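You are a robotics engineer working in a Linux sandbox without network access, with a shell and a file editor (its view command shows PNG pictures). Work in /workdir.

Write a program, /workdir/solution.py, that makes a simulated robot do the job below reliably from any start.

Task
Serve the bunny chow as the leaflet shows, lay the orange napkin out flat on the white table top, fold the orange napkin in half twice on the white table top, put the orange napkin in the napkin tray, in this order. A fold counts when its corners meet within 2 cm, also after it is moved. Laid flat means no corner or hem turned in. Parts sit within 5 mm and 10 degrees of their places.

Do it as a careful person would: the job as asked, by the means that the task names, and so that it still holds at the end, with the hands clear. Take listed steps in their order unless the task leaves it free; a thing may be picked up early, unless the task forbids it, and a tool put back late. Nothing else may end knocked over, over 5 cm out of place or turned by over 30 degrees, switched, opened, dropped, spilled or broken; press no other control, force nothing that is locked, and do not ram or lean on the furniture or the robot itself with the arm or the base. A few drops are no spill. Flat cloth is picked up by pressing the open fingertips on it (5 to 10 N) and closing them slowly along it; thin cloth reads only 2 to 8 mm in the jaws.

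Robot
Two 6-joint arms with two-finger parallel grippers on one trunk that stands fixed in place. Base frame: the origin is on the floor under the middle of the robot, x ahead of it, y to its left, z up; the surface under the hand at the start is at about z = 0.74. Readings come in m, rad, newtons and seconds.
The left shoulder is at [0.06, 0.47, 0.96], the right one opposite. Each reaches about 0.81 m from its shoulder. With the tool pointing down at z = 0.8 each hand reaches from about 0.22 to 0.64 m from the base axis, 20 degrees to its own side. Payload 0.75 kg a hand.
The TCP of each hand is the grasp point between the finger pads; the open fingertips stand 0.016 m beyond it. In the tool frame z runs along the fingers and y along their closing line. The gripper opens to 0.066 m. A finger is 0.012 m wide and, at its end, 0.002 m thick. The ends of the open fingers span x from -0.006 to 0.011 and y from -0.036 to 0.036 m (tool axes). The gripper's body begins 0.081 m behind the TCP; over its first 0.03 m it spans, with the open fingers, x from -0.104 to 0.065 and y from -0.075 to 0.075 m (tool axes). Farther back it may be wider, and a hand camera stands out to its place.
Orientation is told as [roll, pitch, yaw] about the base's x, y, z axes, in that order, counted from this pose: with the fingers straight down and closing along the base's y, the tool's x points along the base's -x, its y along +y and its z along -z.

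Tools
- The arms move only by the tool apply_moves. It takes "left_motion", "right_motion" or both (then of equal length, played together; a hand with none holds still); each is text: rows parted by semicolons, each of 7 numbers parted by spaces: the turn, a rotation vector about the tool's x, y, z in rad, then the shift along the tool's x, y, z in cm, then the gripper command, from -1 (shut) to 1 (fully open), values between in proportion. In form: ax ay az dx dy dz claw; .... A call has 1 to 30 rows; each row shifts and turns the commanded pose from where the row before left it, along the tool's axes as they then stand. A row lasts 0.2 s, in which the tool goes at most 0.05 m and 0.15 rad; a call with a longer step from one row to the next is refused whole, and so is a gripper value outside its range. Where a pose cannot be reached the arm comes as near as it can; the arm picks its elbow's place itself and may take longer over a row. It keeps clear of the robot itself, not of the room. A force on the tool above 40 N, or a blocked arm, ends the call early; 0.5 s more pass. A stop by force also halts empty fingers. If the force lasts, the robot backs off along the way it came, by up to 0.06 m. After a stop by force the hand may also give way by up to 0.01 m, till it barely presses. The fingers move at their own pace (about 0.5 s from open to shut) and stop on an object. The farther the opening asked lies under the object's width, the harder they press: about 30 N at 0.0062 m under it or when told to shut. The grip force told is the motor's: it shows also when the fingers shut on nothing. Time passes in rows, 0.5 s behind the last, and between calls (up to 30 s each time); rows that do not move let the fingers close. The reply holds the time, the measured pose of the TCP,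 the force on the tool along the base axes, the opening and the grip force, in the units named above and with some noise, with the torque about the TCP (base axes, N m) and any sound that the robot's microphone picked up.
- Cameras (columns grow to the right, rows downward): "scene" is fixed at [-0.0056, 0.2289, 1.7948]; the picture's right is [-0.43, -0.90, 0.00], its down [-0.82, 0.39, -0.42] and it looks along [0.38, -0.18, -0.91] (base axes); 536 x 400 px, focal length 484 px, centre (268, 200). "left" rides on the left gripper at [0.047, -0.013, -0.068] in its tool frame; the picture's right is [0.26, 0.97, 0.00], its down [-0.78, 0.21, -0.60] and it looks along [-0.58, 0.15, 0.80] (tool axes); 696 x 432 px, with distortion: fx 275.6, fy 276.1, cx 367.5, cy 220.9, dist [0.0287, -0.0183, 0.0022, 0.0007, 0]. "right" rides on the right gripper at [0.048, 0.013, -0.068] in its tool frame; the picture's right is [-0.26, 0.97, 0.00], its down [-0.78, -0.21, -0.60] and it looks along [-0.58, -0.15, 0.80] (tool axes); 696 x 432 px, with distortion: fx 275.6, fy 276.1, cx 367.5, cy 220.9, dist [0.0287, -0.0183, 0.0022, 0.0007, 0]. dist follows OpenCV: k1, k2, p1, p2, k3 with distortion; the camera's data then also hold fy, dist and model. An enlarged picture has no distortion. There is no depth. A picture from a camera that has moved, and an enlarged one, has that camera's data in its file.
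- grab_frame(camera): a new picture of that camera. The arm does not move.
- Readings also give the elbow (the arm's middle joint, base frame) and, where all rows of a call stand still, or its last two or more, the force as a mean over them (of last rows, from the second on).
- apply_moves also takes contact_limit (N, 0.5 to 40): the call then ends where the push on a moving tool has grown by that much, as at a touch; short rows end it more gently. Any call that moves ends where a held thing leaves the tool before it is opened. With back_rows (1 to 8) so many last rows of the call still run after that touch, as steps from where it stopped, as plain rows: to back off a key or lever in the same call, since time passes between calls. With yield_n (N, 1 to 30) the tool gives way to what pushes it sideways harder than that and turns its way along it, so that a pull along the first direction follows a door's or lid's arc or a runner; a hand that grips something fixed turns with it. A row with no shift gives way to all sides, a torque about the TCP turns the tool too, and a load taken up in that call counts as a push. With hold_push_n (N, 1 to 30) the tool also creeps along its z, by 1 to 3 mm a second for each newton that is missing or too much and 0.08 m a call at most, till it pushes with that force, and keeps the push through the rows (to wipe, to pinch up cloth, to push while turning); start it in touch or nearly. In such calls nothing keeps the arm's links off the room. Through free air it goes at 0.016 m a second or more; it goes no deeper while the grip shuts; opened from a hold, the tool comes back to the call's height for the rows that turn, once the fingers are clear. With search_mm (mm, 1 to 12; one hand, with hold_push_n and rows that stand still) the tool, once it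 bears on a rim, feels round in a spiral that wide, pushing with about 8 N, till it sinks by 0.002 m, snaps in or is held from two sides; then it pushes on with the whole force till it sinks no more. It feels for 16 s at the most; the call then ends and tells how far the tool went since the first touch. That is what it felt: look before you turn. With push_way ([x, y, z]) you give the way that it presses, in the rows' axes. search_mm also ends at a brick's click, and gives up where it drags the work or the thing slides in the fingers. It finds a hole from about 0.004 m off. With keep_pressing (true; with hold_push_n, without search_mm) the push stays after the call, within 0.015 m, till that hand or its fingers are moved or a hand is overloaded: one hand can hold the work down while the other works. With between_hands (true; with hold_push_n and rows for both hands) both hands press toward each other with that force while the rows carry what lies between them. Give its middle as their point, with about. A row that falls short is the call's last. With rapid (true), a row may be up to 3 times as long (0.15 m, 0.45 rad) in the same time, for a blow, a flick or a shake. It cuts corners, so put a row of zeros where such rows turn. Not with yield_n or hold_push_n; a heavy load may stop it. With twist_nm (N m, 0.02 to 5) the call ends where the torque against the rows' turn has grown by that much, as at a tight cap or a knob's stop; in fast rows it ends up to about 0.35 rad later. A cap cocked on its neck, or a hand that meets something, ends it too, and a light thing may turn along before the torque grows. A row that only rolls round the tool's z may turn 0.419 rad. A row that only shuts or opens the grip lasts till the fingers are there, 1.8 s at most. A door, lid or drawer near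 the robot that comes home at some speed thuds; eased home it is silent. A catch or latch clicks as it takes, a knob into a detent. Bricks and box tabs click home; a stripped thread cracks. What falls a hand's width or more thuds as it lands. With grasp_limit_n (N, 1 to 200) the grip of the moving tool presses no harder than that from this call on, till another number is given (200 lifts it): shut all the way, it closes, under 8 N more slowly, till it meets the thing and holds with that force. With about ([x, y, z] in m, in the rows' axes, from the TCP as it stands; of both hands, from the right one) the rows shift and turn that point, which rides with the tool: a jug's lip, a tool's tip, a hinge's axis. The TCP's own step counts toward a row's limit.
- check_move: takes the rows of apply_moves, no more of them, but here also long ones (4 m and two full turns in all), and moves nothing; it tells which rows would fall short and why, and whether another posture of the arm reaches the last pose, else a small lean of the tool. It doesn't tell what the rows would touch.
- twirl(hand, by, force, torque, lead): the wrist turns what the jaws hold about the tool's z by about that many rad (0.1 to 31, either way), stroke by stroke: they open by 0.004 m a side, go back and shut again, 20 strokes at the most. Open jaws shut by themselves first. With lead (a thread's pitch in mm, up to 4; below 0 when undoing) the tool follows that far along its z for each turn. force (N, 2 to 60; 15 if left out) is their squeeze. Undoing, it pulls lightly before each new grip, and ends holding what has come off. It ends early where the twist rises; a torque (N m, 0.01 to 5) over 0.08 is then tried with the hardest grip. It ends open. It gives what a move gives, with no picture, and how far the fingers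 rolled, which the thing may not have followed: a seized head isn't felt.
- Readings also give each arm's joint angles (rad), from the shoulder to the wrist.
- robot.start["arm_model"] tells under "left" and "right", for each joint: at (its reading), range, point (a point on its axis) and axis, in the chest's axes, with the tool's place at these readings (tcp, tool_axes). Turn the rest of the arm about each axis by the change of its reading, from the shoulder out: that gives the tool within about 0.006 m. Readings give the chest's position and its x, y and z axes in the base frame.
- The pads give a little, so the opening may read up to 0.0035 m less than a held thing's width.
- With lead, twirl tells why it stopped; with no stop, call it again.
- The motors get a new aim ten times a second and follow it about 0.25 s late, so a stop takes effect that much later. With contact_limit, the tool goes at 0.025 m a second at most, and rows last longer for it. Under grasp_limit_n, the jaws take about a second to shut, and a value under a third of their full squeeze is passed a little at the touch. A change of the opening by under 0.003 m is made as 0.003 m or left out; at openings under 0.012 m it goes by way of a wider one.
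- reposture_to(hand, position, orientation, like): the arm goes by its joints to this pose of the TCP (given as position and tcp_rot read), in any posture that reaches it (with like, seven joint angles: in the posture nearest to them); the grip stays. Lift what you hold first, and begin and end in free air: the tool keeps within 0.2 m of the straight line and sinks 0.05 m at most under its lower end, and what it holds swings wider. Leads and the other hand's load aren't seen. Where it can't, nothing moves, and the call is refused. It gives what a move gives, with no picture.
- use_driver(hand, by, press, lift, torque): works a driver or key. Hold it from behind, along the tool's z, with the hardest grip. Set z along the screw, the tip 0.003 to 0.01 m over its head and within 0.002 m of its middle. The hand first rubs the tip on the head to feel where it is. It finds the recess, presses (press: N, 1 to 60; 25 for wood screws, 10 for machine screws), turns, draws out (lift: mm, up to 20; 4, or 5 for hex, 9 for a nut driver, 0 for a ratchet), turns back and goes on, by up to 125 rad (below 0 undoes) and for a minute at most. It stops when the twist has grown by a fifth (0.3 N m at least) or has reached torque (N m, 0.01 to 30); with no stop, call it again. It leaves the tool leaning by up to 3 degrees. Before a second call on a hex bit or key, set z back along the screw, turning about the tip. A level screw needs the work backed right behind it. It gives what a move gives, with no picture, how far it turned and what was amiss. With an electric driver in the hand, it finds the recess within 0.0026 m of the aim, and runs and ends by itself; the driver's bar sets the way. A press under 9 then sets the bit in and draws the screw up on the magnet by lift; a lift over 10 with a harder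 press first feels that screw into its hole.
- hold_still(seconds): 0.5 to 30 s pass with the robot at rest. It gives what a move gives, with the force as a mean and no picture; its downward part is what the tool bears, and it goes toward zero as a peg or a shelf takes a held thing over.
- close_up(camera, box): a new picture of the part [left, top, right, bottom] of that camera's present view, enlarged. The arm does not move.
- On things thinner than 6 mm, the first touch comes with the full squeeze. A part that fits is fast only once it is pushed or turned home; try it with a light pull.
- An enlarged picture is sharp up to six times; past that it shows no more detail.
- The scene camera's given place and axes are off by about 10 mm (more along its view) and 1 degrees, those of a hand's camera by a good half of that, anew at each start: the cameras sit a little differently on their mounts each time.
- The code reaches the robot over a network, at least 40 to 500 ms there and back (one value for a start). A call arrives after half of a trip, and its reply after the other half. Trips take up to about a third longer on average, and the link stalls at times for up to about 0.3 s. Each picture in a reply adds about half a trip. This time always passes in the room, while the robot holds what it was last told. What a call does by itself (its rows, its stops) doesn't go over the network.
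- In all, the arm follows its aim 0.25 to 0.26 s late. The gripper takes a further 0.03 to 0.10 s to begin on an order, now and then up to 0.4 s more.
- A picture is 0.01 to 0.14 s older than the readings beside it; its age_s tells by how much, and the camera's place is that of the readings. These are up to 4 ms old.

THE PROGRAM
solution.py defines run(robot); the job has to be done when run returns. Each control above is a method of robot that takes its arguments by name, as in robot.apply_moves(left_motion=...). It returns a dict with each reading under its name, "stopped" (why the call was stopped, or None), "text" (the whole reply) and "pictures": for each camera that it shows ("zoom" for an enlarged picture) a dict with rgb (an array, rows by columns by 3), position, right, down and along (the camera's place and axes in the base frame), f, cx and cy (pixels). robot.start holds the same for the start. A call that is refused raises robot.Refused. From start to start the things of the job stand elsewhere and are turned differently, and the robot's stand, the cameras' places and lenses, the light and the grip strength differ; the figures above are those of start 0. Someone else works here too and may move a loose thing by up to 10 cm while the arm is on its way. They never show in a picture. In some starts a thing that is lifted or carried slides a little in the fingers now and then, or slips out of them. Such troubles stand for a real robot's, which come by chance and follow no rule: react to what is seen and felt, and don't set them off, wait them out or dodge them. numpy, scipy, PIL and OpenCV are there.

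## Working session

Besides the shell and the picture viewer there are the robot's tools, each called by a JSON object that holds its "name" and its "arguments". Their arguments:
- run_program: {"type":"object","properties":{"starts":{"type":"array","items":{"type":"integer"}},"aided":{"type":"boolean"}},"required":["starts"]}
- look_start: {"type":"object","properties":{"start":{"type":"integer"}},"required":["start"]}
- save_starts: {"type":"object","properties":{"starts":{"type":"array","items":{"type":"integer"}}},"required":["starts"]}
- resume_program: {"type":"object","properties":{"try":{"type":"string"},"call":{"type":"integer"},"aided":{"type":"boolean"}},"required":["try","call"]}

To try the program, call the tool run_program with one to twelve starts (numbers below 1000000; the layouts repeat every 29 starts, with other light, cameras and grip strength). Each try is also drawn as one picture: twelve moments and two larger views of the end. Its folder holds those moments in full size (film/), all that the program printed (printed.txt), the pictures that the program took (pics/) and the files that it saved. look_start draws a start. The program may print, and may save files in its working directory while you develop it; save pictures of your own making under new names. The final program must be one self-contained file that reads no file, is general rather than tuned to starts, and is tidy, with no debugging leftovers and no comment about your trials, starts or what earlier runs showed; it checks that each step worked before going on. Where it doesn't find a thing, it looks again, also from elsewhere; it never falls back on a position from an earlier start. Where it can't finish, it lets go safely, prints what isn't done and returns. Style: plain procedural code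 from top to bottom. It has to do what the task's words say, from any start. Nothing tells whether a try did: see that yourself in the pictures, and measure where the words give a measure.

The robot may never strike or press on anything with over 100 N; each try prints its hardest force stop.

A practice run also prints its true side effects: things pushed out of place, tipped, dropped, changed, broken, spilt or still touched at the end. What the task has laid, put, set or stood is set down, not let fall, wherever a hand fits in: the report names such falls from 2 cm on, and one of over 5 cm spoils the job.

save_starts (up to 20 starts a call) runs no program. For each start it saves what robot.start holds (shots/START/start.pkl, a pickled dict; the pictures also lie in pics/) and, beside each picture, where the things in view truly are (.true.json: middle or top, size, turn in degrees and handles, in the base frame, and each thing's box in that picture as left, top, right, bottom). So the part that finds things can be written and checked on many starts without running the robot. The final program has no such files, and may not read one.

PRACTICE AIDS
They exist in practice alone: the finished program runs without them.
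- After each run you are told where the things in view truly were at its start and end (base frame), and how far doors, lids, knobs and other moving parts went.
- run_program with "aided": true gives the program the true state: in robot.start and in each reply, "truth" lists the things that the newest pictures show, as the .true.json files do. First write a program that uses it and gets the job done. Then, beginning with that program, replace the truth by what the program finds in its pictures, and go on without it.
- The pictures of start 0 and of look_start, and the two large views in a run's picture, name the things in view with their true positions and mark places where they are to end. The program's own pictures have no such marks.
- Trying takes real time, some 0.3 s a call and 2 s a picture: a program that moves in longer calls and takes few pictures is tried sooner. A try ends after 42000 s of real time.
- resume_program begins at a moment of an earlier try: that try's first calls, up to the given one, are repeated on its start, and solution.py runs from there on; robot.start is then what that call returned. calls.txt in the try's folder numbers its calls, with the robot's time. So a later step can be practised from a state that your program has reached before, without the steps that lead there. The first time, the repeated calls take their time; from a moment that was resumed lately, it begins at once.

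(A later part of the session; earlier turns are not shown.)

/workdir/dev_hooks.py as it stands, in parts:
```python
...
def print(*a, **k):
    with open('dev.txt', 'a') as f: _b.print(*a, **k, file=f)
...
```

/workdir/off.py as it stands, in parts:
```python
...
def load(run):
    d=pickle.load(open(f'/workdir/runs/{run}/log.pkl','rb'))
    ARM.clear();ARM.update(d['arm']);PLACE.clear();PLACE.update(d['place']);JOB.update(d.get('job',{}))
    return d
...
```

```bash
cd /workdir; cat dev_hooks.py ex.py | cut -c1-260; cat mg.py; ls runs/182_start81/pics | head -40
```

```text
# ---- development hooks
import pickle as _pk, time as _time, copy as _copy, os as _os
np.set_printoptions(precision=4, suppress=True, linewidth=170)
_LOG = []
_DEV = dict(calls=0, n=0, truth={})
_mv = make_view
def make_view(hand, picture):
    v = _mv(hand, picture)
    _LOG.append(dict(hand=hand, picture=picture, reply={k: x for k, x in JOB['reply'].items() if k != 'pictures'}, arm=_copy.deepcopy(ARM), place=_copy.deepcopy(PLACE), level=dict(LEVEL), tag=JOB.get('tag'), truth=_copy.deepcopy(_DEV['truth']), call=_DEV['call
    v['n'] = len(_LOG) - 1
    return v
class _Proxy:
    def __init__(s, r):
        s.r = r; s.start = r.start; s.Refused = r.Refused; s.note(r.start)
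    def note(s, reply):
        for t in reply.get('truth', []): _DEV['truth'][t['name']] = t
    def __getattr__(s, k):
        f = getattr(s.r, k)
        def g(**a):
            r = f(**a); _DEV['calls'] += 1; s.note(r)
            if k == 'apply_moves' and (r['stopped'] or any(' hand' in q for q in r)): print('   [%d] stop:' % _DEV['calls'], (r['stopped'] or '')[11:70], [(q[:5], r[q][7:80]) for q in r if ' hand out' in q])
            return r
        return g
_begin = begin
def begin(robot):
    _begin(_Proxy(robot))
def truth(name):
    for k, t in _DEV['truth'].items():
        if name in k and 'centre' in t: return t
def checkpoint(tag):
    print('checkpoint', tag, 'call', _DEV['calls'], 'time', JOB['reply']['time'])
    _pk.dump(dict(arm=ARM, place=PLACE, level=LEVEL, dev=_DEV, job={k: v for k, v in JOB.items() if k != 'robot'}), open('ck_%s.pkl' % tag, 'wb'))
def restore(robot, run, tag):
    d = _pk.load(open('/workdir/runs/%s/ck_%s.pkl' % (run, tag), 'rb'))
    ARM.update(d['arm']); [a.setdefault('trail', TRAIL.copy()) for a in ARM.values()]; PLACE.update(d['place']); LEVEL.update(d.get('level', {})); JOB.update(d['job']); _DEV.update(d['dev']); JOB['robot'] = _Proxy(robot)
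def dump():
    _pk.dump(dict(log=_LOG, jl=_JL, arm=ARM, place=PLACE, start=JOB['robot'].start, job={k: v for k, v in JOB.items() if k not in ('robot', 'reply')}), open('log.pkl', 'wb'))
def st(tag='', hands=HANDS):
    r = JOB['reply']
    print(tag, 't', r['time'], *['%s %s F%s gap %.4f g%.0f' % (h[0], where(h).round(4), r[h + '_wrist_force'], gap(h), r[h + '_grasp_force']) for h in hands])
def snap(name, cam='scene', at=None, rad=0.3):
    r = JOB['robot']
    if cam == 'scene' and at is not None:
        if 'scene' not in _DEV: _DEV['scene'] = {k: v for k, v in r.grab_frame(camera='scene')['pictures']['scene'].items() if k != 'rgb'}
        p = _DEV['scene']; l = (np.asarray(at) - p['position']) @ camera_axes(p); u, v = l[:2] / l[2] * p['f'] + [p['cx'], p['cy']]; s = rad * p['f'] / l[2]
        p = r.close_up(camera='scene', box=[int(max(0, u - s * 1.34)), int(max(0, v - s)), int(min(536, u + s * 1.34)), int(min(400, v + s))])['pictures']['zoom']
    elif cam == 'scene': p = r.grab_frame(camera=cam)['pictures'][cam]
    else: p = r.grab_frame(camera=cam)['pictures'][cam]; make_view(cam, p)
    _DEV['n'] += 1
    cv2.imwrite('x%02d_%s.png' % (_DEV['n'], name), p['rgb'][..., ::-1])
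def nap(tag=''):
    n = truth('orange napkin'); C = np.array(n['own_corners'])
    print(tag, 'nap', n['own_corners'], n['lies_open'], n['top_z'], np.round([np.linalg.norm(C[a] - C[(a + 1) % 4]) for a in range(4)], 3), {k: v for k, v in n.items() if k not in ('own_corners', 'lies_open', 'top_z', 'box', 'name', 'corners', 'centre')}); ret
def topmap(name, views, c, rad=.22, marks=()):
    pts = at_height(grid(np.asarray(c[:2]) - rad, np.asarray(c[:2]) + rad, rad / 320), TABLE)
    im = np.dstack([from_above(views, [np.where(v['free'], v['rgb'][..., k] / v['white'][k] * 200, np.nan).astype(np.float32) for v in views], pts) for k in (2, 1, 0)])
    im = np.ascontiguousarray(np.clip(np.nan_to_num(im), 0, 255).astype(np.uint8)[::-1, ::-1])
    px = lambda p: (int((c[1] + rad - p[1]) * 320 / rad), int((c[0] + rad - p[0]) * 320 / rad))
    for x in np.arange(0, .9, .1):
        for y in np.arange(-.7, .8, .1): cv2.drawMarker(im, px((x, y)), (255, 0, 0), 0, 7)
    cv2.putText(im, '%.2f %.2f' % tuple(c[:2]), (500, 630), 0, .6, (255, 0, 0), 2)
    t = truth('orange napkin')
    for i, p in enumerate(t['own_corners'] if t else []): cv2.circle(im, px(p), 3, (0, 255, 0), -1); cv2.putText(im, str(i), px(p), 0, .6, (0, 160, 0), 2)
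    for p in marks: cv2.circle(im, px(p), 5, (255, 0, 255), 1)
    _DEV['n'] += 1; cv2.imwrite('x%02d_%s.png' % (_DEV['n'], name), im)
_NM={'loaf':'curry','plug':'plug','spoon':'spoon','chutney':'chutney','carrot':'carrot','raita':'raita'}
def seat_truth(n):
    b,t=truth('board'),truth(_NM[n]);B=np.r_[b['centre'][:2],np.radians(b['yaw'])]
    print('   TRUE',n,((own_frame(B,np.array(t['centre']))-SEATS[n][:2])*1e3).round(1),'yaw',round(np.degrees(wrap(np.radians(t['yaw'])-B[2],PERIOD.get(n,1e-9)))),'tilt',t['tilt'],t['foot_top_z'])
_JL = []
_play0 = play
def play(paths, **o):
    q0 = {h: (inverse(h, *ARM[h]['aim']), read_joints(h)) for h in paths}
    cm = {h: joints_for(h, np.asarray(p)[:, :6]) + ARM[h]['lead'] for h, p in paths.items()}
    r = _play0(paths, **o)
    for h in paths: _JL.append(dict(hand=h, c0=q0[h][0], q0=q0[h][1], cmd=cm[h], q=read_joints(h), ok=r, o=o, call=_DEV['calls'], tag=JOB.get('tag'), F=JOB['reply'][h + '_wrist_force'], gap=gap(h)))
    return r
import builtins as _b
def say(*a): _b.print(*a); print(*a)
def print(*a, **k):
    with open('dev.txt', 'a') as f: _b.print(*a, **k, file=f)
def aim_truth(view, name, hold):
    t = truth(_NM[name]); tip, tool = view['tool']; mid = tip + tool @ (hold[0] + hold[1] @ [0, 0, SIZE[name][3] / 2])
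    base = truth('curry') if name == 'plug' else truth('board'); est = PLACE['loaf' if name == 'plug' else 'board']
    if t and base: print('   EST-TRUE held', ((mid - t['centre']) * 1e3).round(1), 'base', ((est[:2] - base['centre'][:2]) * 1e3).round(1), 'yaw %.0f' % np.degrees(where(view['hand'])[5]))
def sidemap(view, points, ahead, hem):
    im = np.dstack([from_above([view], [np.where(view['free'], view['rgb'][..., k] / view['white'][k] * 200, np.nan).astype(np.float32)], points) for k in (2, 1, 0)])
    im = cv2.resize(np.clip(np.nan_to_num(im), 0, 255).astype(np.uint8), None, fx=3, fy=3)
    for a in ahead: cv2.drawMarker(im, (int((hem + .025) * 3000), int((a + .095) * 3000)), (255, 0, 0), 0, 15, 2)
    _DEV['n'] += 1; cv2.imwrite('x%02d_side.png' % _DEV['n'], im[::-1])
def resume(robot, base, tag):
    restore(robot, base + '_' + _os.getcwd().split('_')[-1], tag); _DEV['n'] = 0
def nap(tag=''):
    n = truth('orange napkin'); C = np.array(n['own_corners'])
    print(tag, ' '.join('%d,%d,%d' % (c[0] * 1e3, c[1] * 1e3, round(c[2] * 1e3 - 740)) for c in C), 'open', n['lies_open'], 'top', round(n['top_z'] * 1e3 - 740), 'd01,12,23,30,02,13', [int(round(1000*np.linalg.norm(C[a] - C[b]))) for a,b in ((0,1),(1,2),(2,3),
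def top(name='top'):
    vs=see_napkin();nap(name);Q=spread_corners(vs);topmap(name,vs,cloth_box()[:2],marks=Q[:,:2]);print('   Q',Q[:,3].round(2),(length(Q[:,:2]-np.roll(Q[:,:2],1,0))*1e3).round(),'area %.3f'%(cv2.contourArea((JOB['cloth']*1e3).astype(np.float32))/298**2));return
def RUN(): return int(_os.getcwd().split('/')[-1][:3])
def rel(tag=''):
    n=truth('orange napkin');C=np.array(n['own_corners']);D=length(C[:,None]-C[None])
    u=unit(C[:,:2].mean(0)-np.array(n['centre'][:2]));a=heading(u)+np.pi/4;R=(C-C[3]);R[:,:2]=np.c_[R[:,:2]@way(a),R[:,:2]@way(a+np.pi/2)]
    print(tag,'max %d'%round(D.max()*1e3),'rel',' '.join('%d,%d,%d'%tuple(np.round(r*1e3)) for r in R[:3]),'c3',(C[3]*1e3-[0,0,740]).round(),'open',n['lies_open'],'top',round(n['top_z']*1e3-740))
def meet(tag,fw=None):
    """each lifted corner less the corner that it is to meet: ahead, to the left, up"""
    n=truth('orange napkin');C=np.array(n['own_corners'])
    if fw is not None:
        o=np.argsort(C[:,:2]@fw);lf=np.array([-fw[1],fw[0]]);P=[(i,[j for j in o[2:] if (i-j)%2][0] if length(C[o[0]]-C[o[1]])<.1 else min(o[2:],key=lambda j:abs((C[j]-C[i])[:2]@lf))) for i in sorted(o[:2],key=lambda i:-C[i,1] if length(C[o[0]]-C[o[1]])>.1 els
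        _DEV['meet']=(fw,lf,P);nap(tag);return
    fw,lf,P=_DEV['meet']
    print(tag,' '.join('%d>%d: %d,%d,%d'%(i,j,round((C[i]-C[j])[:2]@fw*1e3),round((C[i]-C[j])[:2]@lf*1e3),round((C[i]-C[j])[2]*1e3)) for i,j in P),'open',n['lies_open'],'top',round(n['top_z']*1e3-740))
def stack(tag, d=None):
    """corners less the lowest one: along d, to the left, up"""
    n=truth('orange napkin');C=np.array(n['own_corners'])
    if d is not None:
        a=C[:,:2]@d;o=np.argsort(-a);lf=np.array([-d[1],d[0]])
        if min(length(C[i]-C[j]) for i in range(4) for j in range(i))>.15:
            o=sorted(o[:2],key=lambda i:-C[i,:2]@lf);P=[(min((j for j in range(4) if j not in o),key=lambda j:abs((C[j]-C[i])[:2]@lf)),i) for i in o]
        else:
            tb=max(o[:2],key=lambda i:i in _DEV['tops']);lb=o[0]+o[1]-tb;ta=[i for i in _DEV['tops'] if i!=tb][0];la=6-tb-lb-ta;P=[(lb,tb),(la,tb),(ta,tb)]
        if len(P)==2: _DEV['tops']=[p[0] for p in P]
        _DEV['stack']=(d,lf,P)
    d,lf,P=_DEV['stack'];D=length(C[:,None]-C[None])
    print(tag,' '.join('%d>%d: %d,%d,%d'%(i,j,round((C[i]-C[j])[:2]@d*1e3),round((C[i]-C[j])[:2]@lf*1e3),round((C[i]-C[j])[2]*1e3)) for i,j in P),'| z',round(C[P[0][1],2]*1e3-740),'top',round(n['top_z']*1e3-740),'max %d'%round(D.max()*1e3) if len(P)==3 else ''
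def side(tag,target,yaw,hand='left',r=0.05,dist=.075):
    travel(hand,unwound(hand,np.r_[target[:2]-dist*way(yaw),.80,0,-.65,yaw]),OPENING)
    v=look(hand);u=project(v,np.array([target]))[0];s=r*276/length(v['eye']-target)
    p=JOB['robot'].close_up(camera=hand,box=[int(max(0,u[0]-s*1.6)),int(max(0,u[1]-s)),int(min(696,u[0]+s*1.6)),int(min(432,u[1]+s))])['pictures']['zoom']
    _DEV['n']+=1;cv2.imwrite('x%02d_%s.png'%(_DEV['n'],tag),p['rgb'][...,::-1])
def lax():
    _lil=globals()['lies_in_layers']
    def lies(layers):
        global spread_corners
        sc=spread_corners;got=[]
        def keep(v): got.append(sc(v));return got[-1]
        spread_corners=keep
        try: r=_lil(layers)
        finally: spread_corners=sc
        if r is None: print('   CHECK',layers,'BAD')
        return got[-1] if got else None
    globals()['lies_in_layers']=lies
def zoom(tag,hand='right',r=.035):
    v=look(hand);t=where(hand)[:3]+[0,0,.006];u=project(v,np.array([t]))[0];s=r*276/length(v['eye']-t)
    p=JOB['robot'].close_up(camera=hand,box=[int(max(0,u[0]-s*1.3)),int(max(0,u[1]-s)),int(min(696,u[0]+s*1.3)),int(min(432,u[1]+s))])['pictures']['zoom']
    _DEV['n']+=1;cv2.imwrite('x%02d_%s.png'%(_DEV['n'],tag),p['rgb'][...,::-1])
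def ends(tag):
    n=truth('orange napkin');C=np.array(n['own_corners']);d,lf,P=_DEV['stack'];o=[P[0][1],P[0][0],P[2][0],P[1][0]] if len(P)==3 else [P[0][1],P[0][0],P[1][1],P[1][0]]
    if tag=='start': _DEV['C0']=C;return
    D=(C-_DEV['C0'])*1e3
    print('  ',tag,' '.join('%d: %d,%d'%(i,round(-D[i,:2]@d),round(-D[i,:2]@lf)) for i in o),'top',round(n['top_z']*1e3-740))
# mg.py RUN H glob [index] [crop]: one picture for each start
import sys,glob,cv2,numpy as np
H=int(sys.argv[2]);ims=[]
for r in sorted(glob.glob('runs/%s_start*'%sys.argv[1]),key=lambda r:int(r.split('start')[1])):
    fs=sorted(glob.glob(r+'/'+sys.argv[3]+'.png'))
    if len(sys.argv)>4 and sys.argv[4]!='all': fs=eval('fs[%s]'%sys.argv[4])
    for f in fs:
        i=cv2.imread(f)
        if len(sys.argv)>5: a,b,c,d=map(int,sys.argv[5].split(','));i=i[b:d,a:c]
        i=cv2.resize(i,(int(H*i.shape[1]/i.shape[0]),H),interpolation=cv2.INTER_AREA);cv2.putText(i,r.split('start')[1]+':'+f.split('/')[-1][1:-4],(2,14),0,.5,(0,160,0),2);ims.append(i)
L=[[]]
for i in ims:
    if sum(k.shape[1] for k in L[-1])+i.shape[1]>2000: L.append([])
    L[-1].append(i)
L=[np.hstack(l) for l in L];W=max(r.shape[1] for r in L)
cv2.imwrite('v/a.png',np.vstack([np.pad(r,((0,0),(0,W-r.shape[1]),(0,0))) for r in L]))
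000_left.json
000_left.png
000_right.json
000_right.png
000_scene.json
000_scene.png
004_left.json
004_left.png
005_right.json
005_right.png
006_right.json
006_right.png
009_left.json
009_left.png
010_right.json
010_right.png
011_right.json
011_right.png
013_left.json
013_left.png
014_right.json
014_right.png
017_right.json
017_right.png
018_left.json
018_left.png
019_left.json
019_left.png
021_right.json
021_right.png
022_left.json
022_left.png
023_left.json
023_left.png
026_right.json
026_right.png
027_right.json
027_right.png
028_left.json
028_left.png
```

```bash
cd /workdir; ls runs/182_start81/pics | grep png | sed -n 24,44p | tr '\n' ' '; python3 - <<'E'
import cv2,glob,numpy as np
fs=sorted(glob.glob('runs/182_start81/pics/*.png'))
fs=[f for f in fs if 45<=int(f.split('/')[-1].split('_')[0])<=100]
print(fs)
ims=[]
for f in fs[:9]:
    i=cv2.imread(f);i=cv2.resize(i,(600,372));cv2.putText(i,f.split('/')[-1],(3,20),0,.6,(0,255,0),2);ims.append(i)
while len(ims)%3: ims.append(ims[0]*0)
cv2.imwrite('v/a.png',np.vstack([np.hstack(ims[k:k+3]) for k in range(0,len(ims),3)]))
E
ls runs/182_start81; cat runs/182_start81/*.json 2>/dev/null | head -c 1500
```

```text
033_left.png 034_left.png 037_right.png 038_right.png 040_right.png 041_right.png 044_left.png 045_left.png 047_left.png 048_left.png 051_left.png 052_left.png 053_left.png 056_left.png 061_right.png 062_right.png 078_right.png 079_right.png 082_right.png 083_right.png 086_right.png ['runs/182_start81/pics/045_left.png', 'runs/182_start81/pics/047_left.png', 'runs/182_start81/pics/048_left.png', 'runs/182_start81/pics/051_left.png', 'runs/182_start81/pics/052_left.png', 'runs/182_start81/pics/053_left.png', 'runs/182_start81/pics/056_left.png', 'runs/182_start81/pics/061_right.png', 'runs/182_start81/pics/062_right.png',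 'runs/182_start81/pics/078_right.png', 'runs/182_start81/pics/079_right.png', 'runs/182_start81/pics/082_right.png', 'runs/182_start81/pics/083_right.png', 'runs/182_start81/pics/086_right.png', 'runs/182_start81/pics/087_right.png', 'runs/182_start81/pics/098_right.png']
calls.txt
ck_beside.pkl
ck_f2.pkl
ck_flat.pkl
ck_room.pkl
ck_served.pkl
ck_tray.pkl
ck_turned.pkl
dev.txt
film
film.png
log.pkl
pics
printed.txt
solution.py
x01_lay.png
x02_lay.png
x03_lay.png
x04_lay.png
x05_hang.png
x06_L2.png
x07_strip.png
x08_hang.png
x09_L4.png
x10_beside.png
x11_astride.png
x12_gripped.png
x13_hang.png
x14_tray.png
```

View /workdir/v/a.png

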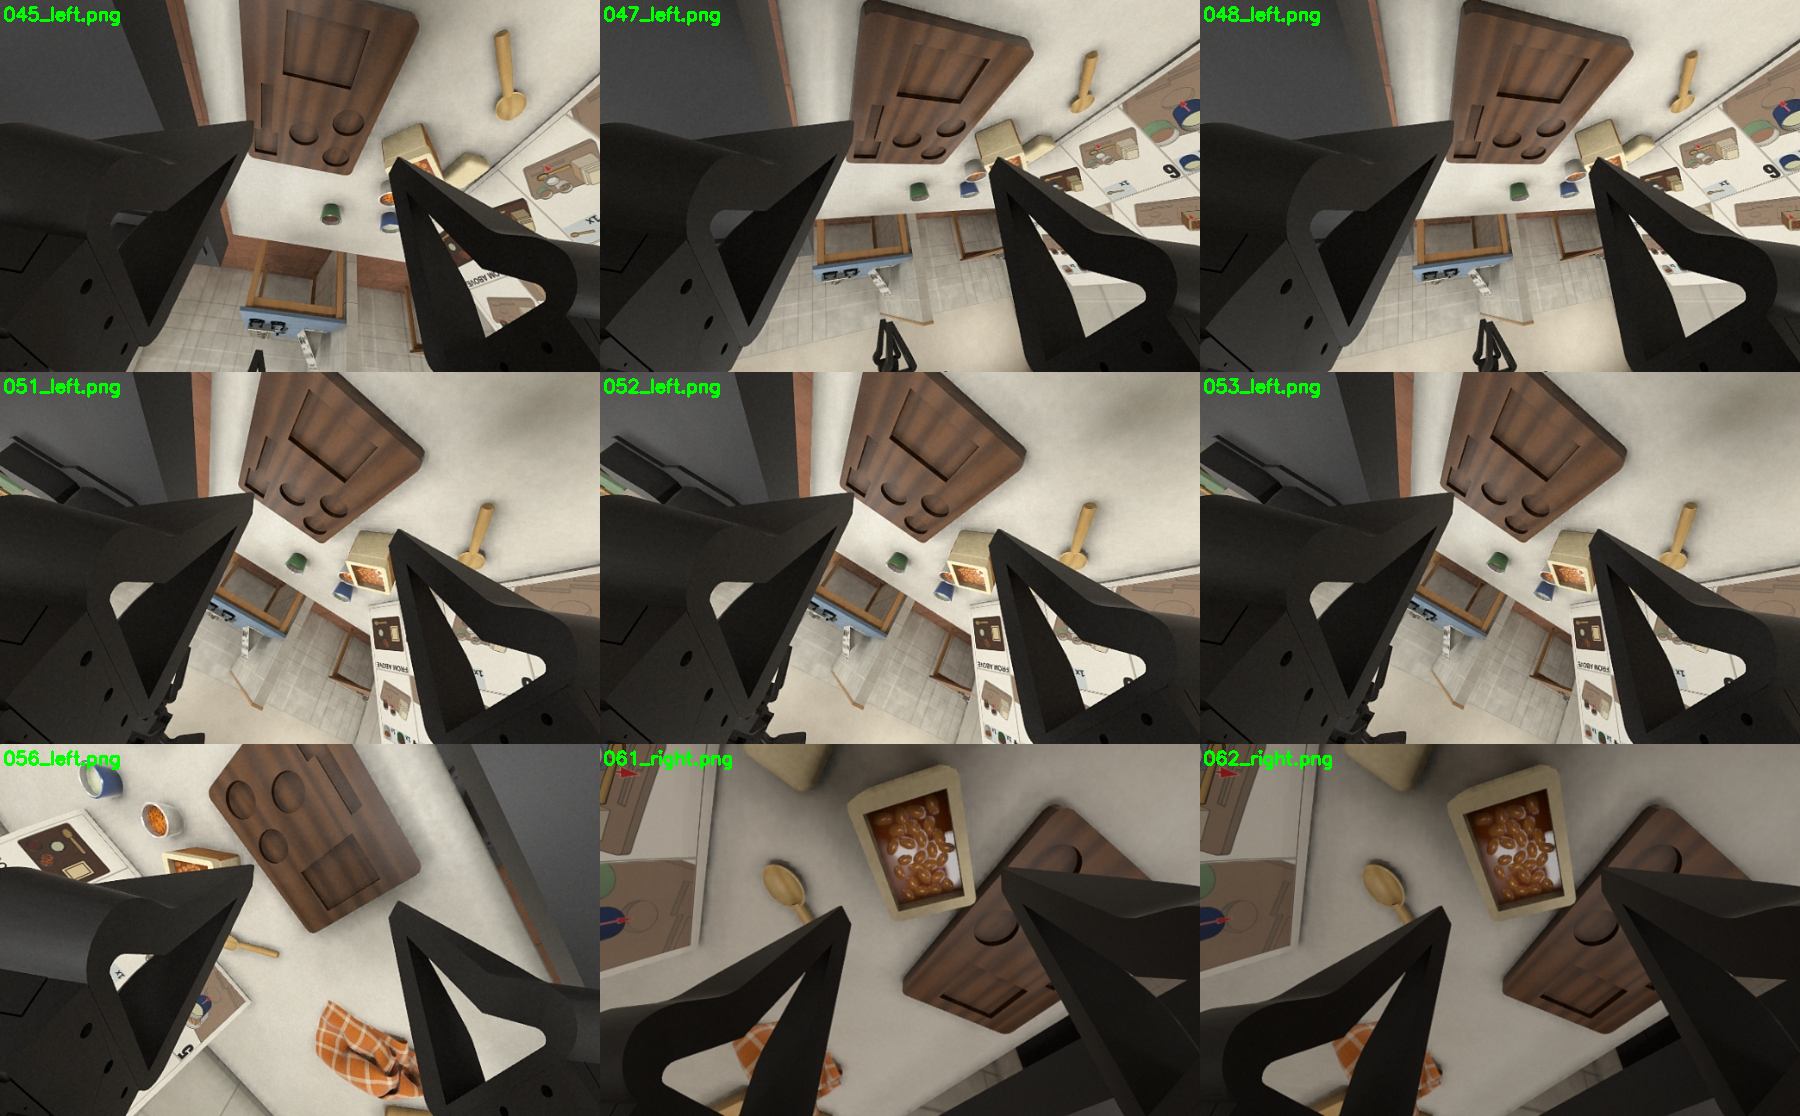

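```bash
cd /workdir; python3 - <<'E'
import cv2,glob,numpy as np,json
ims=[]
for n in ('062','079','083','087'):
    f='runs/182_start81/pics/%s_right.png'%n
    i=cv2.imread(f);cv2.putText(i,f.split('/')[-1],(3,20),0,.6,(0,255,0),2);ims.append(i)
    print(n,json.load(open(f[:-3]+'json')))
cv2.imwrite('v/a.png',np.vstack([np.hstack(ims[k:k+2]) for k in range(0,len(ims),2)]))
E
sed -n 54,80p runs/182_start81/calls.txt | tr '\n' ';'; cat runs/182_start81/printed.txt
```

```text
062 {'position': [0.495, -0.2447, 0.93], 'right': [-0.8194, -0.5715, -0.0435], 'down': [-0.4691, 0.6251, 0.6238], 'along': [-0.3293, 0.5316, -0.7804], 'f': 275.6, 'cx': 367.5, 'cy': 220.9, 'fy': 276.1, 'dist': [0.0287, -0.0183, 0.0022, 0.0007, 0], 'model': 'radial', 'age_s': 0.033}
079 {'position': [0.4956, -0.2446, 0.9255], 'right': [-0.8147, -0.5789, -0.0338], 'down': [-0.4694, 0.6241, 0.6247], 'along': [-0.3405, 0.5248, -0.7802], 'f': 275.6, 'cx': 367.5, 'cy': 220.9, 'fy': 276.1, 'dist': [0.0287, -0.0183, 0.0022, 0.0007, 0], 'model': 'radial', 'age_s': 0.032}
083 {'position': [0.4543, -0.1944, 1.0272], 'right': [-0.1142, 0.9934, 0.012], 'down': [0.8937, 0.0974, 0.438], 'along': [0.4339, 0.0607, -0.8989], 'f': 275.6, 'cx': 367.5, 'cy': 220.9, 'fy': 276.1, 'dist': [0.0287, -0.0183, 0.0022, 0.0007, 0], 'model': 'radial', 'age_s': 0.029}
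087 {'position': [0.5196, -0.1732, 0.9289], 'right': [-0.7932, -0.6079, -0.0358], 'down': [-0.4916, 0.6046, 0.6269], 'along': [-0.3594, 0.5149, -0.7783], 'f': 275.6, 'cx': 367.5, 'cy': 220.9, 'fy': 276.1, 'dist': [0.0287, -0.0183, 0.0022, 0.0007, 0], 'model': 'radial', 'age_s': 0.04}
54 72.8 s apply_moves;55 73.9 s apply_moves;56 75.4 s apply_moves;57 76.5 s apply_moves;58 77.4 s apply_moves;59 78.3 s apply_moves;60 83.0 s apply_moves;61 83.9 s apply_moves;62 85.4 s apply_moves;63 86.7 s apply_moves;64 88.4 s apply_moves;65 89.8 s apply_moves;66 90.0 s grab_frame;67 90.3 s grab_frame;68 96.7 s apply_moves;69 96.9 s grab_frame;70 97.2 s grab_frame;71 103.6 s apply_moves;72 103.8 s grab_frame;73 104.1 s grab_frame;74 105.6 s apply_moves;75 106.7 s apply_moves;76 108.2 s apply_moves;77 109.3 s apply_moves;78 111.6 s apply_moves;79 112.5 s apply_moves;80 113.9 s apply_moves;
```

View /workdir/v/a.png

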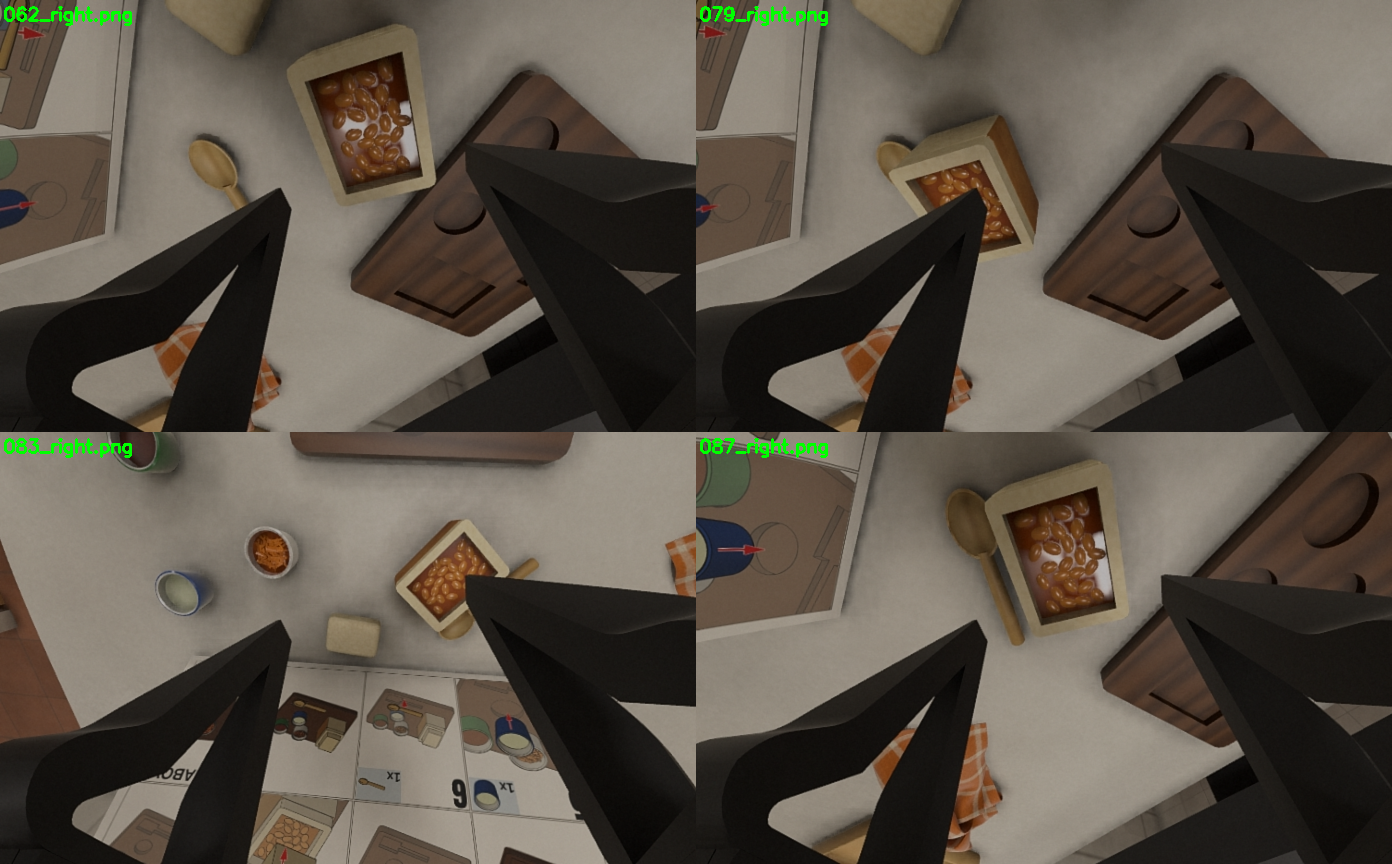

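```bash
cd /workdir; for r in runs/182_start* runs/17[0-9]_start*; do [ -f $r/dev.txt ] && awk -v r=${r#runs/} '/grip plug/{exit} /grip loaf/{sub(/.*0.06\]/,"");g=g" G"$0} /pressed/{g=g" |"$0} /TRUE loaf/{sub(/.*tilt/,"");g=g" T"$0} END{if(g)print r,g}' $r/dev.txt; done | tr -s ' ' | cut -c1-230 | head -60
```

```text
182_start77 G 0.0489 6.7 [ 1.9 -1.3 -1.4] | pressed [-0.4 -1.6 -0.7] 6.7 end [-3.6 -2.2 -3.1] 3.5 T 0 [0.749, 0.809] T 0 [0.749, 0.809]
182_start78 G 0.0499 6.3 [-1.8 -1.8 -1.5] | pressed [0.4 0.7 0.2] 2.4 end [-0.1 1.2 -0.7] -0.7 T 0 [0.749, 0.81] T 0 [0.749, 0.809]
182_start79 G 0.0506 7.2 [ 2.3 1. -0.3] | pressed [ 1.2 -0.2 2.5] 7.7 end [-1.8 -0.7 -0.3] 4.9 T 1 [0.75, 0.812] T 0 [0.749, 0.809]
182_start80 G 0.0489 7.5 [-1.1 -0.1 -1.7] | pressed [-0.2 0.1 -0.4] 3.3 end [-1.2 1.2 -1.6] -1.8 T 0 [0.749, 0.809] T 0 [0.749, 0.809]
182_start81 G 0.0 23.2 [-2.5 -0.2 6.7] G 0.0502 6.8 [-0.3 -1.3 -3.2] | pressed [ 0.7 -0.2 1.3] 7.3 end [-1.3 -0.8 -2.2] 5.2 T 1 [0.75, 0.811] T 0 [0.747, 0.807]
182_start82 G 0.0501 5.8 [-1.2 -0.3 -0.4] | pressed [-0.3 -0.1 -0.5] 3.9 end [-2.4 -1.1 -1.7] 0.1 T 0 [0.75, 0.81] T 0 [0.749, 0.809]
182_start83 G 0.0 0.0 [-0.4 -0.2 -2.4] G 0.0492 7.1 [-0.3 1.2 -1.5] | pressed [-1.1 1.1 -0.6] 2.4 end [-2.4 0.2 -1.2] 0.0 T 0 [0.749, 0.81] T 0 [0.749, 0.809]
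182_start84 G 0.0502 9.6 [-0.4 -0.9 -3.1] | pressed [ 0.7 -0.2 -0.7] 2.0 end [-1.6 -1. -2.5] 0.3 T 0 [0.749, 0.809] T 0 [0.749, 0.809]
182_start85 G 0.0493 6.5 [ 0.3 -0.8 -2.3] | pressed [-0.5 -0.3 -1.1] 5.9 end [-2.7 -0.8 -3.3] 1.4 T 3 [0.749, 0.812] T 0 [0.749, 0.809]
182_start86 G 0.0479 8.1 [-0.2 0.1 -1. ] | pressed [ 0.2 -1.1 -0.6] 3.6 end [-2.2 -1.2 -2.6] -0.4 T 0 [0.75, 0.811] T 0 [0.749, 0.809]
182_start87 G 0.049 7.7 [ 2.5 1.4 -0.7] | pressed [-0.8 -0.9 0.5] 2.2 end [-0.3 -0.4 0.2] 1.7 T 0 [0.749, 0.81] T 0 [0.749, 0.809]
182_start88 G 0.05 7.8 [-0.6 0. -0.7] | pressed [ 0.1 -0.6 -0.5] 2.7 end [-1.3 -2.3 -2.6] 0.2 T 0 [0.749, 0.809] T 0 [0.749, 0.809]
174_start54 G 0.0487 5.4 [-1.5 0.1 -1.5] | pressed [ 1. -2.2 0. ] 3.1 end [-0.6 -2.6 -1.9] 0.2 T 1 [0.749, 0.81] T 0 [0.749, 0.809]
174_start55 G 0.0498 6.1 [-1.7 -0.3 -3.6] | pressed [-0.7 -0.9 -0.3] 2.4 end [-2.8 -3.4 -3.8] 0.1 T 0 [0.749, 0.809] T 0 [0.749, 0.809]
174_start56 G 0.0496 5.4 [ 0.1 -1.5 -4.2] | pressed [ 0.3 -0.1 -0.4] 4.2 end [-3.7 -0.3 -2.4] 0.1 T 1 [0.749, 0.81] T 0 [0.749, 0.809]
174_start57 G 0.0504 6.3 [ 0.2 -0.4 -1.9] | pressed [0.4 0.1 2.7] 7.2 end [-0.9 -2.7 -1.3] -0.3 T 1 [0.749, 0.811] T 0 [0.749, 0.809]
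174_start58 G 0.0 11.6 [-1.1 -1.5 -3.7] G 0.0507 7.4 [1. 1.9 0.2] | pressed [-0.8 0.1 1.5] 4.6 end [-1.4 0.2 0.8] 5.4 T 3 [0.749, 0.812] T 0 [0.749, 0.809]
174_start59 G 0.0491 6.0 [ 2.1 1. -2.7] | pressed [-0.6 -0.3 -1.1] 3.6 end [-3.3 0.2 -2.4] -0.3 T 0 [0.749, 0.809] T 0 [0.749, 0.809]
174_start60 G 0.0496 6.5 [-1.5 -2. -4.1] | pressed [-0.9 0.1 -0.4] 3.1 end [-2.2 -1.1 -2.3] 1.1 T 1 [0.749, 0.81] T 0 [0.749, 0.809]
174_start61 G 0.049 7.0 [-0.5 -0.6 -2.3] | pressed [-1.1 -0.9 -0.7] 2.3 end [-3.3 -1.2 -2.8] 1.6 T 0 [0.749, 0.809] T 0 [0.749, 0.809]
174_start62 G 0.0507 7.6 [-0.5 -0.9 -1.8] | pressed [ 0.1 -1.7 -0.7] 4.0 end [-3.3 -1.2 -4.3] 2.1 T 0 [0.749, 0.809] T 0 [0.749, 0.809]
174_start63 G 0.049 6.3 [2.2 0.5 0.5] | pressed [-0.8 -0.6 -0.1] 3.4 end [-3.7 -1.3 -2. ] -0.8 T 1 [0.749, 0.81] T 0 [0.749, 0.809]
174_start64 G 0.0483 7.2 [-0.5 0.6 -2.8] | pressed [ 0.1 0.4 -0.4] 2.4 end [ 2. -0.8 -0.6] 0.1 T 0 [0.749, 0.81] T 0 [0.749, 0.809]
174_start65 G 0.0486 6.9 [-0.3 0.9 -0.8] | pressed [ 0. -0.6 -0.4] 3.1 end [-1.8 0.2 -3.2] 1.4 T 0 [0.749, 0.809] T 0 [0.749, 0.809]
178_start42 G 0.0502 5.9 [-1.1 -0.1 -2.2] | pressed [-0.9 1.8 1.3] 4.9 end [-1.9 -0.2 -0.6] 2.7 T 0 [0.749, 0.81] T 0 [0.749, 0.809]
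178_start54 G 0.0487 5.4 [ 0.1 -0.3 -1. ] | pressed [-0.9 -1. -0.1] 3.4 end [-1.6 0.8 -0.6] -0.2 T 0 [0.749, 0.81] T 0 [0.749, 0.809]
178_start55 G 0.0504 5.2 [-1.2 -0.8 -3.7] | pressed [-0.2 -1.3 -0.2] 2.1 end [-2.3 -2.7 -2.8] -1.7 T 0 [0.749, 0.81] T 0 [0.749, 0.809]
178_start56 G 0.0496 5.4 [ 1. -0.7 -1.5] | pressed [ 0.2 0.3 -0.3] 5.4 end [-2.3 2.9 -1.6] 1.5 T 2 [0.75, 0.812] T 0 [0.749, 0.809]
178_start59 G 0.048 6.8 [-1.3 -0.4 -2.1] | pressed [-0. 0.2 -0.2] 2.1 end [-3.2 -0.1 -1.9] 1.8 T 0 [0.749, 0.809] T 0 [0.749, 0.809]
178_start61 G 0.0478 6.8 [-1.7 0.1 -2.3] | pressed [-0.1 -1.2 -0.6] 2.0 end [-1.9 -1.1 -2.6] 1.5 T 0 [0.749, 0.809] T 0 [0.749, 0.809]
178_start64 G 0.0476 6.8 [ 2.9 2.1 -0.1] | pressed [-0.2 -0.2 1.8] 2.5 end [-0.9 -1.7 -0.6] 3.7 T 0 [0.75, 0.81] T 0 [0.749, 0.809]
178_start66 G 0.0496 7.7 [ 0. -0.5 -1.6] | pressed [ 0.4 0.1 -0.5] 2.6 end [-1.9 -0.2 -2.6] 0.5 T 0 [0.749, 0.809] T 0 [0.749, 0.809]
178_start67 G 0.0492 7.0 [-0.5 1.2 -1.9] | pressed [-0.2 -1.4 -0.2] 2.4 end [-3.1 -2.7 -1.8] 0.1 T 0 [0.75, 0.81] T 0 [0.749, 0.809] G 0.05 4.9 [ 0.9 -0.4 -1.2] | pressed [-0.8 -1.3 -0.4] 2.7 end [-2.7 -1.7 -2.2] -0.7 T 0 [0.749, 
178_start68 G 0.0498 5.9 [-2.5 -1.4 -5.1] | pressed [0.4 1.4 1.9] 6.5 end [ 1.8 -1.1 -0.2] 4.7 T 0 [0.749, 0.809] T 0 [0.749, 0.809]
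178_start70 G 0.0501 4.7 [-1.1 0.9 -2.1] | pressed [0.3 2. 3.7] 2.7 end [-2.6 -2.8 -0.8] -1.6 T 1 [0.749, 0.811] T 0 [0.749, 0.809]
179_start59 G 0.0482 6.4 [-1.1 -0.2 -2.5] | pressed [-0.1 -0.4 2.9] 3.7 end [1.1 0.3 0.2] -2.3 T 1 [0.749, 0.81] T 0 [0.749, 0.809]
179_start64 G 0.0479 7.0 [-0.2 -0.2 -2.3] | pressed [ 0.1 0.8 -0.2] 4.3 end [ 0.6 0.4 -1.2] 1.6 T 0 [0.749, 0.809] T 0 [0.749, 0.809]
179_start66 G 0.049 5.9 [ 1.3 0.7 -2.7] | pressed [0.3 1.8 2.9] 3.0 end [-1.1 -1.2 -0.4] -1.0 T 1 [0.752, 0.813] T 0 [0.749, 0.809]
179_start67 G 0.0488 5.7 [ 0.1 0.9 -1.1] | pressed [-0. 1.2 -0.4] 3.0 end [-1. 1.1 -1.9] -1.1 T 0 [0.749, 0.809] T 0 [0.749, 0.809] G 0.0492 6.6 [-0.7 0.2 -1.5] | pressed [-1. -0.6 -0.3] 3.4 end [-3.2 -2.2 -1.7] 0.4 T 1 [0.749, 0.
179_start69 G 0.0497 6.5 [2.1 1.2 0.7] | pressed [ 0.2 2.4 -0.8] 4.8 end [-3.4 0.9 -2.6] 1.9 T 2 [0.749, 0.811] T 0 [0.749, 0.809]
179_start70 G 0.0501 4.6 [-2.2 0.7 -2.8] | pressed [-1.5 -0.6 -0.2] 3.0 end [-4.3 -0.8 -1.5] 3.3 T 0 [0.749, 0.81] T 0 [0.749, 0.809]
179_start71 G 0.0488 5.4 [-1. 0.2 -1.3] | pressed [0.6 0.3 1.8] 5.0 end [-0.7 0.3 -0. ] 3.6 T 0 [0.75, 0.81] T 0 [0.749, 0.809]
179_start72 G 0.0484 8.3 [-0.2 -0.8 -1.5] | pressed [-0.3 0.6 0. ] 4.3 end [-1.5 0.8 -2.8] 0.6 T 0 [0.749, 0.809] T 0 [0.749, 0.809]
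179_start73 G 0.0482 7.8 [-1.3 0.3 -1.5] | pressed [ 1.2 2.3 -1.2] 4.7 end [ 0.2 2.1 -3.4] 0.4 T 0 [0.749, 0.809] T 0 [0.749, 0.809]
179_start74 G 0.0502 4.9 [ 0.5 0.4 -1.8] | pressed [0.7 0.1 3.4] 4.6 end [-1.5 -2.1 -1.1] 2.5 T 0 [0.749, 0.809] T 0 [0.749, 0.809]
179_start75 G 0.0006 0.0 [-0.6 -2.1 -1.8] G 0.051 7.4 [-0.5 -0.2 -4.8] | pressed [0.8 0.2 4.3] 7.4 end [-0.5 2.9 2.1] 6.5 T 6 [0.749, 0.817] | pressed [-0.1 -0.1 -0.7] 5.8 end [-2.2 -0.5 -3. ] 0.7 T 0 [0.749, 0.81] T 0 [0.749, 0.8
179_start76 G 0.0505 6.6 [-1.7 -0.6 -2. ] | pressed [-2.3 1.8 3.1] 2.9 end [-2.4 -0.5 -0.9] -2.5 T 1 [0.749, 0.81] T 0 [0.749, 0.809]
```

```bash
cd /workdir; grep -n "^def " src/p2_sight.py src/p3_survey.py src/p6_board.py | cut -c1-150; sed -n '/^def look(/,/^def [a-z_]*(/p;/^def measure(/,/^def [a-z_]*(/p' src/p2_sight.py; grep -n "LAY\|pair\|stop\|span\|stroke" runs/182_start86/dev.txt | cut -c1-210 | head -70
```

```text
src/p2_sight.py:5:def camera_axes(picture):
src/p2_sight.py:10:def camera_at(hand, tcp, axes, fault):
src/p2_sight.py:16:def project(view, points):
src/p2_sight.py:21:def sample(image, pixels, outside=np.nan):
src/p2_sight.py:26:def finger_points(opening, sign, back):
src/p2_sight.py:33:def place_view(view):
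src/p2_sight.py:51:def table_colour(rgb, cast):
src/p2_sight.py:64:def make_view(hand, picture):
src/p2_sight.py:83:def look(hand):
src/p2_sight.py:95:def shown(view, points):
src/p2_sight.py:100:def between(value, low, high, soft):
src/p2_sight.py:104:def likeness(view, stuff):
src/p2_sight.py:131:def grid(low, high, step):
src/p2_sight.py:136:def from_above(views, images, points):
src/p2_sight.py:148:def rounded(half_x, half_y, radius, centre=(0.0, 0.0)):
src/p2_sight.py:156:def circle(radius, centre=(0.0, 0.0)):
src/p2_sight.py:160:def edge_points(loop, contrast, step):
src/p2_sight.py:172:def as_seen(eye, points, z=0.0):
src/p2_sight.py:177:def silhouette(eye, *rings):
src/p2_sight.py:183:def depth_in(loop, points):
src/p2_sight.py:219:def edges_of(name, eye, bread=ANY_WAY):
src/p2_sight.py:244:def find_edges(view, tone, points, directions, contrasts, reach):
src/p2_sight.py:264:def fit_shape(view, shape, origin, axes, spread, reaches=(8, 4, 2, 2), free=None):
src/p2_sight.py:291:def fit_thing(view, name, origin, axes, spread, **options):
src/p2_sight.py:296:def lying_at(place):
src/p2_sight.py:300:def laid(loop, place):
src/p2_sight.py:305:def outline(name):
src/p2_sight.py:309:def place_of(fit):
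src/p2_sight.py:324:def spot(views, name, low, high, level=0.0, avoid=()):
src/p2_sight.py:349:def without(view, bodies):
src/p2_sight.py:361:def body_of(name):
src/p2_sight.py:366:def measure(view, name, reach, held=(), tilt=0.008):
src/p2_sight.py:385:def on_board():
src/p2_sight.py:389:def settle(name, place):
src/p2_sight.py:398:def own_frame(place, points):
src/p2_sight.py:402:def distance_to(name, points):
src/p2_sight.py:414:def before_leaflet(points):
src/p2_sight.py:418:def behind_leaflet(eye, points):
src/p2_sight.py:426:def find_leaflet(views):
src/p3_survey.py:9:def finger_edges():
src/p3_survey.py:19:def sighting(view, name, fit, floor):
src/p3_survey.py:26:def sight_fingers(hand, views):
src/p3_survey.py:42:def calibrate(sightings):
src/p3_survey.py:75:def sight_things(view):
src/p3_survey.py:89:def aim_camera(hand, target, distance, angles):
src/p3_survey.py:99:def calibration_poses(hand, name, count):
src/p3_survey.py:113:def overview_poses(hand, shift):
src/p3_survey.py:119:def overview(hands, shift):
src/p3_survey.py:128:def find_board_and_tray(views):
src/p3_survey.py:139:def survey(shift):
src/p6_board.py:8:def napkin_spot():
src/p6_board.py:15:def see_board():
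src/p6_board.py:25:def push_poses(hand, sign):
src/p6_board.py:34:def slide_board(target):
src/p6_board.py:70:def make_room():
def look(hand):
    """A picture taken once the hand has come to rest."""
    tcp, axes = read_tool(hand, JOB["reply"])
    last = tcp + axes @ ARM[hand]["mount"][0]
    for _ in range(4):
        picture = JOB["robot"].grab_frame(camera=hand)["pictures"][hand]
        moved, last = length(last - picture["position"]), np.array(picture["position"])
        if moved < 0.0007:
            break
    return make_view(hand, picture)


def shown(view, points):
def measure(view, name, reach, held=(), tilt=0.008):
    """Find a thing within this reach of its last place and fit its edges.  Gives the fit, if it is sound."""
    places, level = [PLACE[name]], LEVEL.get(name, 0.0)
    if reach:
        others = [thing for thing in PLACE if thing in PATCH and thing != name and name != "board" and not (level and thing in ("board", "loaf"))]
        guess, score = spot([view], name, PLACE[name][:2] - reach, PLACE[name][:2] + reach, level, others)
        guess[2] = PLACE[name][2] + wrap(guess[2] - PLACE[name][2], PERIOD.get(name, 1e-9))
        places += [guess] * (score > 0.2)
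    on_top = [body_of(part) for part in on_board() if name == "board" or (name, part) == ("loaf", "plug")]
    free = without(view, [*held, *on_top])
    spread = [0.01, 0.01, 0.002 + tilt / 30, tilt, tilt, 0.1 if name in PERIOD else 0.001]
    fit = max((fit_thing(view, name, at_height(place, TABLE + level), turn(2, place[2]), spread, reaches=(14, 8, 4, 2, 2), free=free)
               for place in places), key=lambda fit: fit["met"])
    if fit["share"] < 0.5 or fit["met"] * fit["share"] < (30 if name in ("board", "tray") else 18):
        return None
    settle(name, place_of(fit))
    return fit


def on_board():
1:   [22] stop:  [('left ', "row 5: the arm would meet the robot's body; short by 0.018 m and 0.087 ra")]
3:   [62] stop:  [('right', "row 2: the arm would meet the robot's body; short by 0.005 m and 0.0 rad)")]
45:   [226] stop: row 8 (right hand): the held thing left the tool; the comma []
68:LAY share 0.287 slack 211 [0.   0.33 0.94 0.59] 299,117,0 271,44,9 338,-29,1 404,162,1 open 0.3 top 64 d01,12,23,30,02,13 [79, 99, 202, 114, 151, 178]
70:   pair 1 {'left': array([0.419, 0.167, 3.84 , 0.62 ]), 'right': array([ 0.341, -0.031,  1.44 ,  0.868])}
76:   span 0.26151039255649716 [0.0024, 0.0021]
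79:LAY share 0.893 slack 35 [0.72 0.88 0.99 0.57] 237,164,1 264,-118,23 529,-113,1 512,178,1 open 0.93 top 24 d01,12,23,30,02,13 [284, 266, 291, 275, 402, 387]
82:LAY share 0.886 slack 37 [0.36 0.92 0.91 0.55] 250,156,2 265,-117,29 544,-97,1 523,182,1 open 0.92 top 29 d01,12,23,30,02,13 [275, 281, 280, 274, 388, 396]
85:LAY share 0.928 slack 27 [0.4  0.85 0.92 0.78] 244,167,2 264,-120,24 549,-108,1 524,176,1 open 0.96 top 25 d01,12,23,30,02,13 [289, 286, 285, 280, 411, 395]
88:   [488] stop:  [('right', '(row 15: joint 5 at its end (1 is at the shoulder); short by 0.009 m and ')]
89:LAY share 0.923 slack 31 [0.34 0.97 0.93 0.79] 247,162,2 270,-116,29 556,-100,1 526,183,1 open 0.96 top 29 d01,12,23,30,02,13 [280, 288, 285, 280, 405, 395]
92:LAY share 0.908 slack 30 [0.37 0.87 0.93 0.73] 249,162,2 275,-117,31 557,-95,1 525,187,1 open 0.95 top 31 d01,12,23,30,02,13 [282, 284, 284, 277, 401, 395]
95:LAY share 0.931 slack 24 [0.46 0.92 0.99 0.78] 248,168,2 271,-118,25 556,-103,1 528,181,1 open 0.97 top 25 d01,12,23,30,02,13 [288, 286, 285, 280, 410, 395]
97:   pair -1 {'left': array([0.248, 0.166, 5.6  , 0.923]), 'right': array([ 0.268, -0.102,  0.88 ,  0.99 ])}
103:   span 0.2491894203658222 [0.0021, 0.0018]
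106:   [585] stop:  [('right', "row 1: the arm would meet the robot's body; short by 0.012 m and 0.017 ra")]
107:   [586] stop:  [('right', "row 1: the arm would meet the robot's body; short by 0.003 m and 0.0 rad)")]
108:   [587] stop:  [('right', "row 1: the arm would meet the robot's body; short by 0.003 m and 0.0 rad)")]
109:   [588] stop:  [('right', "row 1: the arm would meet the robot's body; short by 0.004 m and 0.0 rad)")]
110:   [589] stop:  [('right', "row 1: the arm would meet the robot's body; short by 0.004 m and 0.0 rad)")]
111:   [590] stop:  [('right', "row 1: the arm would meet the robot's body; short by 0.003 m and 0.0 rad)")]
112:   [591] stop:  [('right', "row 1: the arm would meet the robot's body; short by 0.004 m and 0.0 rad)")]
113:   [592] stop:  [('right', "row 1: the arm would meet the robot's body; short by 0.003 m and 0.0 rad)")]
114:LAY share 0.837 slack 35 [0.43 0.84 0.6  0.79] 236,162,1 221,-112,20 496,-132,1 495,162,1 open 0.89 top 34 d01,12,23,30,02,13 [275, 276, 294, 259, 392, 388]
117:LAY share 0.878 slack 43 [0.67 0.91 0.95 0.67] 214,143,1 222,-128,36 503,-133,1 493,161,1 open 0.92 top 39 d01,12,23,30,02,13 [273, 283, 294, 280, 400, 398]
120:LAY share 0.854 slack 55 [0.68 0.93 0.97 0.71] 197,127,1 223,-132,46 496,-135,1 475,156,1 open 0.9 top 49 d01,12,23,30,02,13 [264, 277, 292, 280, 398, 385]
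123:LAY share 0.790 slack 74 [0.75 0.94 0.8  0.76] 180,104,1 232,-130,49 480,-139,1 449,153,1 open 0.84 top 49 d01,12,23,30,02,13 [244, 253, 294, 273, 386, 360]
124:LAY share 0.829 slack 39 [0.74 0.85 0.98 0.82] 241,158,1 235,-120,24 488,-139,1 519,153,1 open 0.86 top 30 d01,12,23,30,02,13 [279, 255, 294, 278, 386, 395]
126:   pair 1 {'left': array([0.523, 0.15 , 3.84 , 0.742]), 'right': array([ 0.489, -0.142,  2.32 ,  0.824])}
132:   span 0.2939900609296737 [0.001, 0.0021]
134:   [709] stop: row 1 (left hand): the held thing left the tool; the comman []
136:LAY share 0.410 slack 223 [0.   0.   0.4  0.54] 166,46,4 401,63,1 521,-109,1 375,127,10 open 0.43 top 23 d01,12,23,30,02,13 [236, 210, 278, 224, 387, 70]
138:   pair 1 {'left': array([0.391, 0.14 , 4.32 , 0.872])}
143:   span None [0.0035, 0.0458]
146:LAY share 0.255 slack 246 [0.83 0.53 0.53 0.  ] 484,102,1 511,98,1 380,-64,2 522,158,3 open 0.27 top 37 d01,12,23,30,02,13 [27, 208, 264, 68, 196, 61]
148:   pair 1 {'left': array([0.553, 0.158, 3.84 , 0.829]), 'right': array([ 0.379, -0.064,  0.72 ,  0.525])}
154:   span 0.25203981412086895 [0.0018, 0.0021]
157:LAY share 0.731 slack 97 [0.36 0.8  0.31 0.67] 346,191,1 333,-65,1 538,-114,1 487,167,5 open 0.74 top 22 d01,12,23,30,02,13 [256, 211, 286, 143, 360, 278]
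159:   pair 1 {'left': array([0.325, 0.195, 5.28 , 0.804])}
164:   span None [0.0021, 0.0458]
```

```bash
cd /workdir; python3 - <<'E'
import cv2,glob,numpy as np
fs=sorted(glob.glob('runs/182_start86/x*_lay.png'))
ims=[]
for f in fs[:18]:
    i=cv2.imread(f);i=cv2.resize(i,(320,320),interpolation=cv2.INTER_AREA);cv2.putText(i,f.split('/')[-1][:3],(3,20),0,.6,(0,155,0),2);ims.append(i)
while len(ims)%6: ims.append(ims[0]*0)
cv2.imwrite('v/a.png',np.vstack([np.hstack(ims[k:k+6]) for k in range(0,len(ims),6)]))
E
```

```text
(no output)
```

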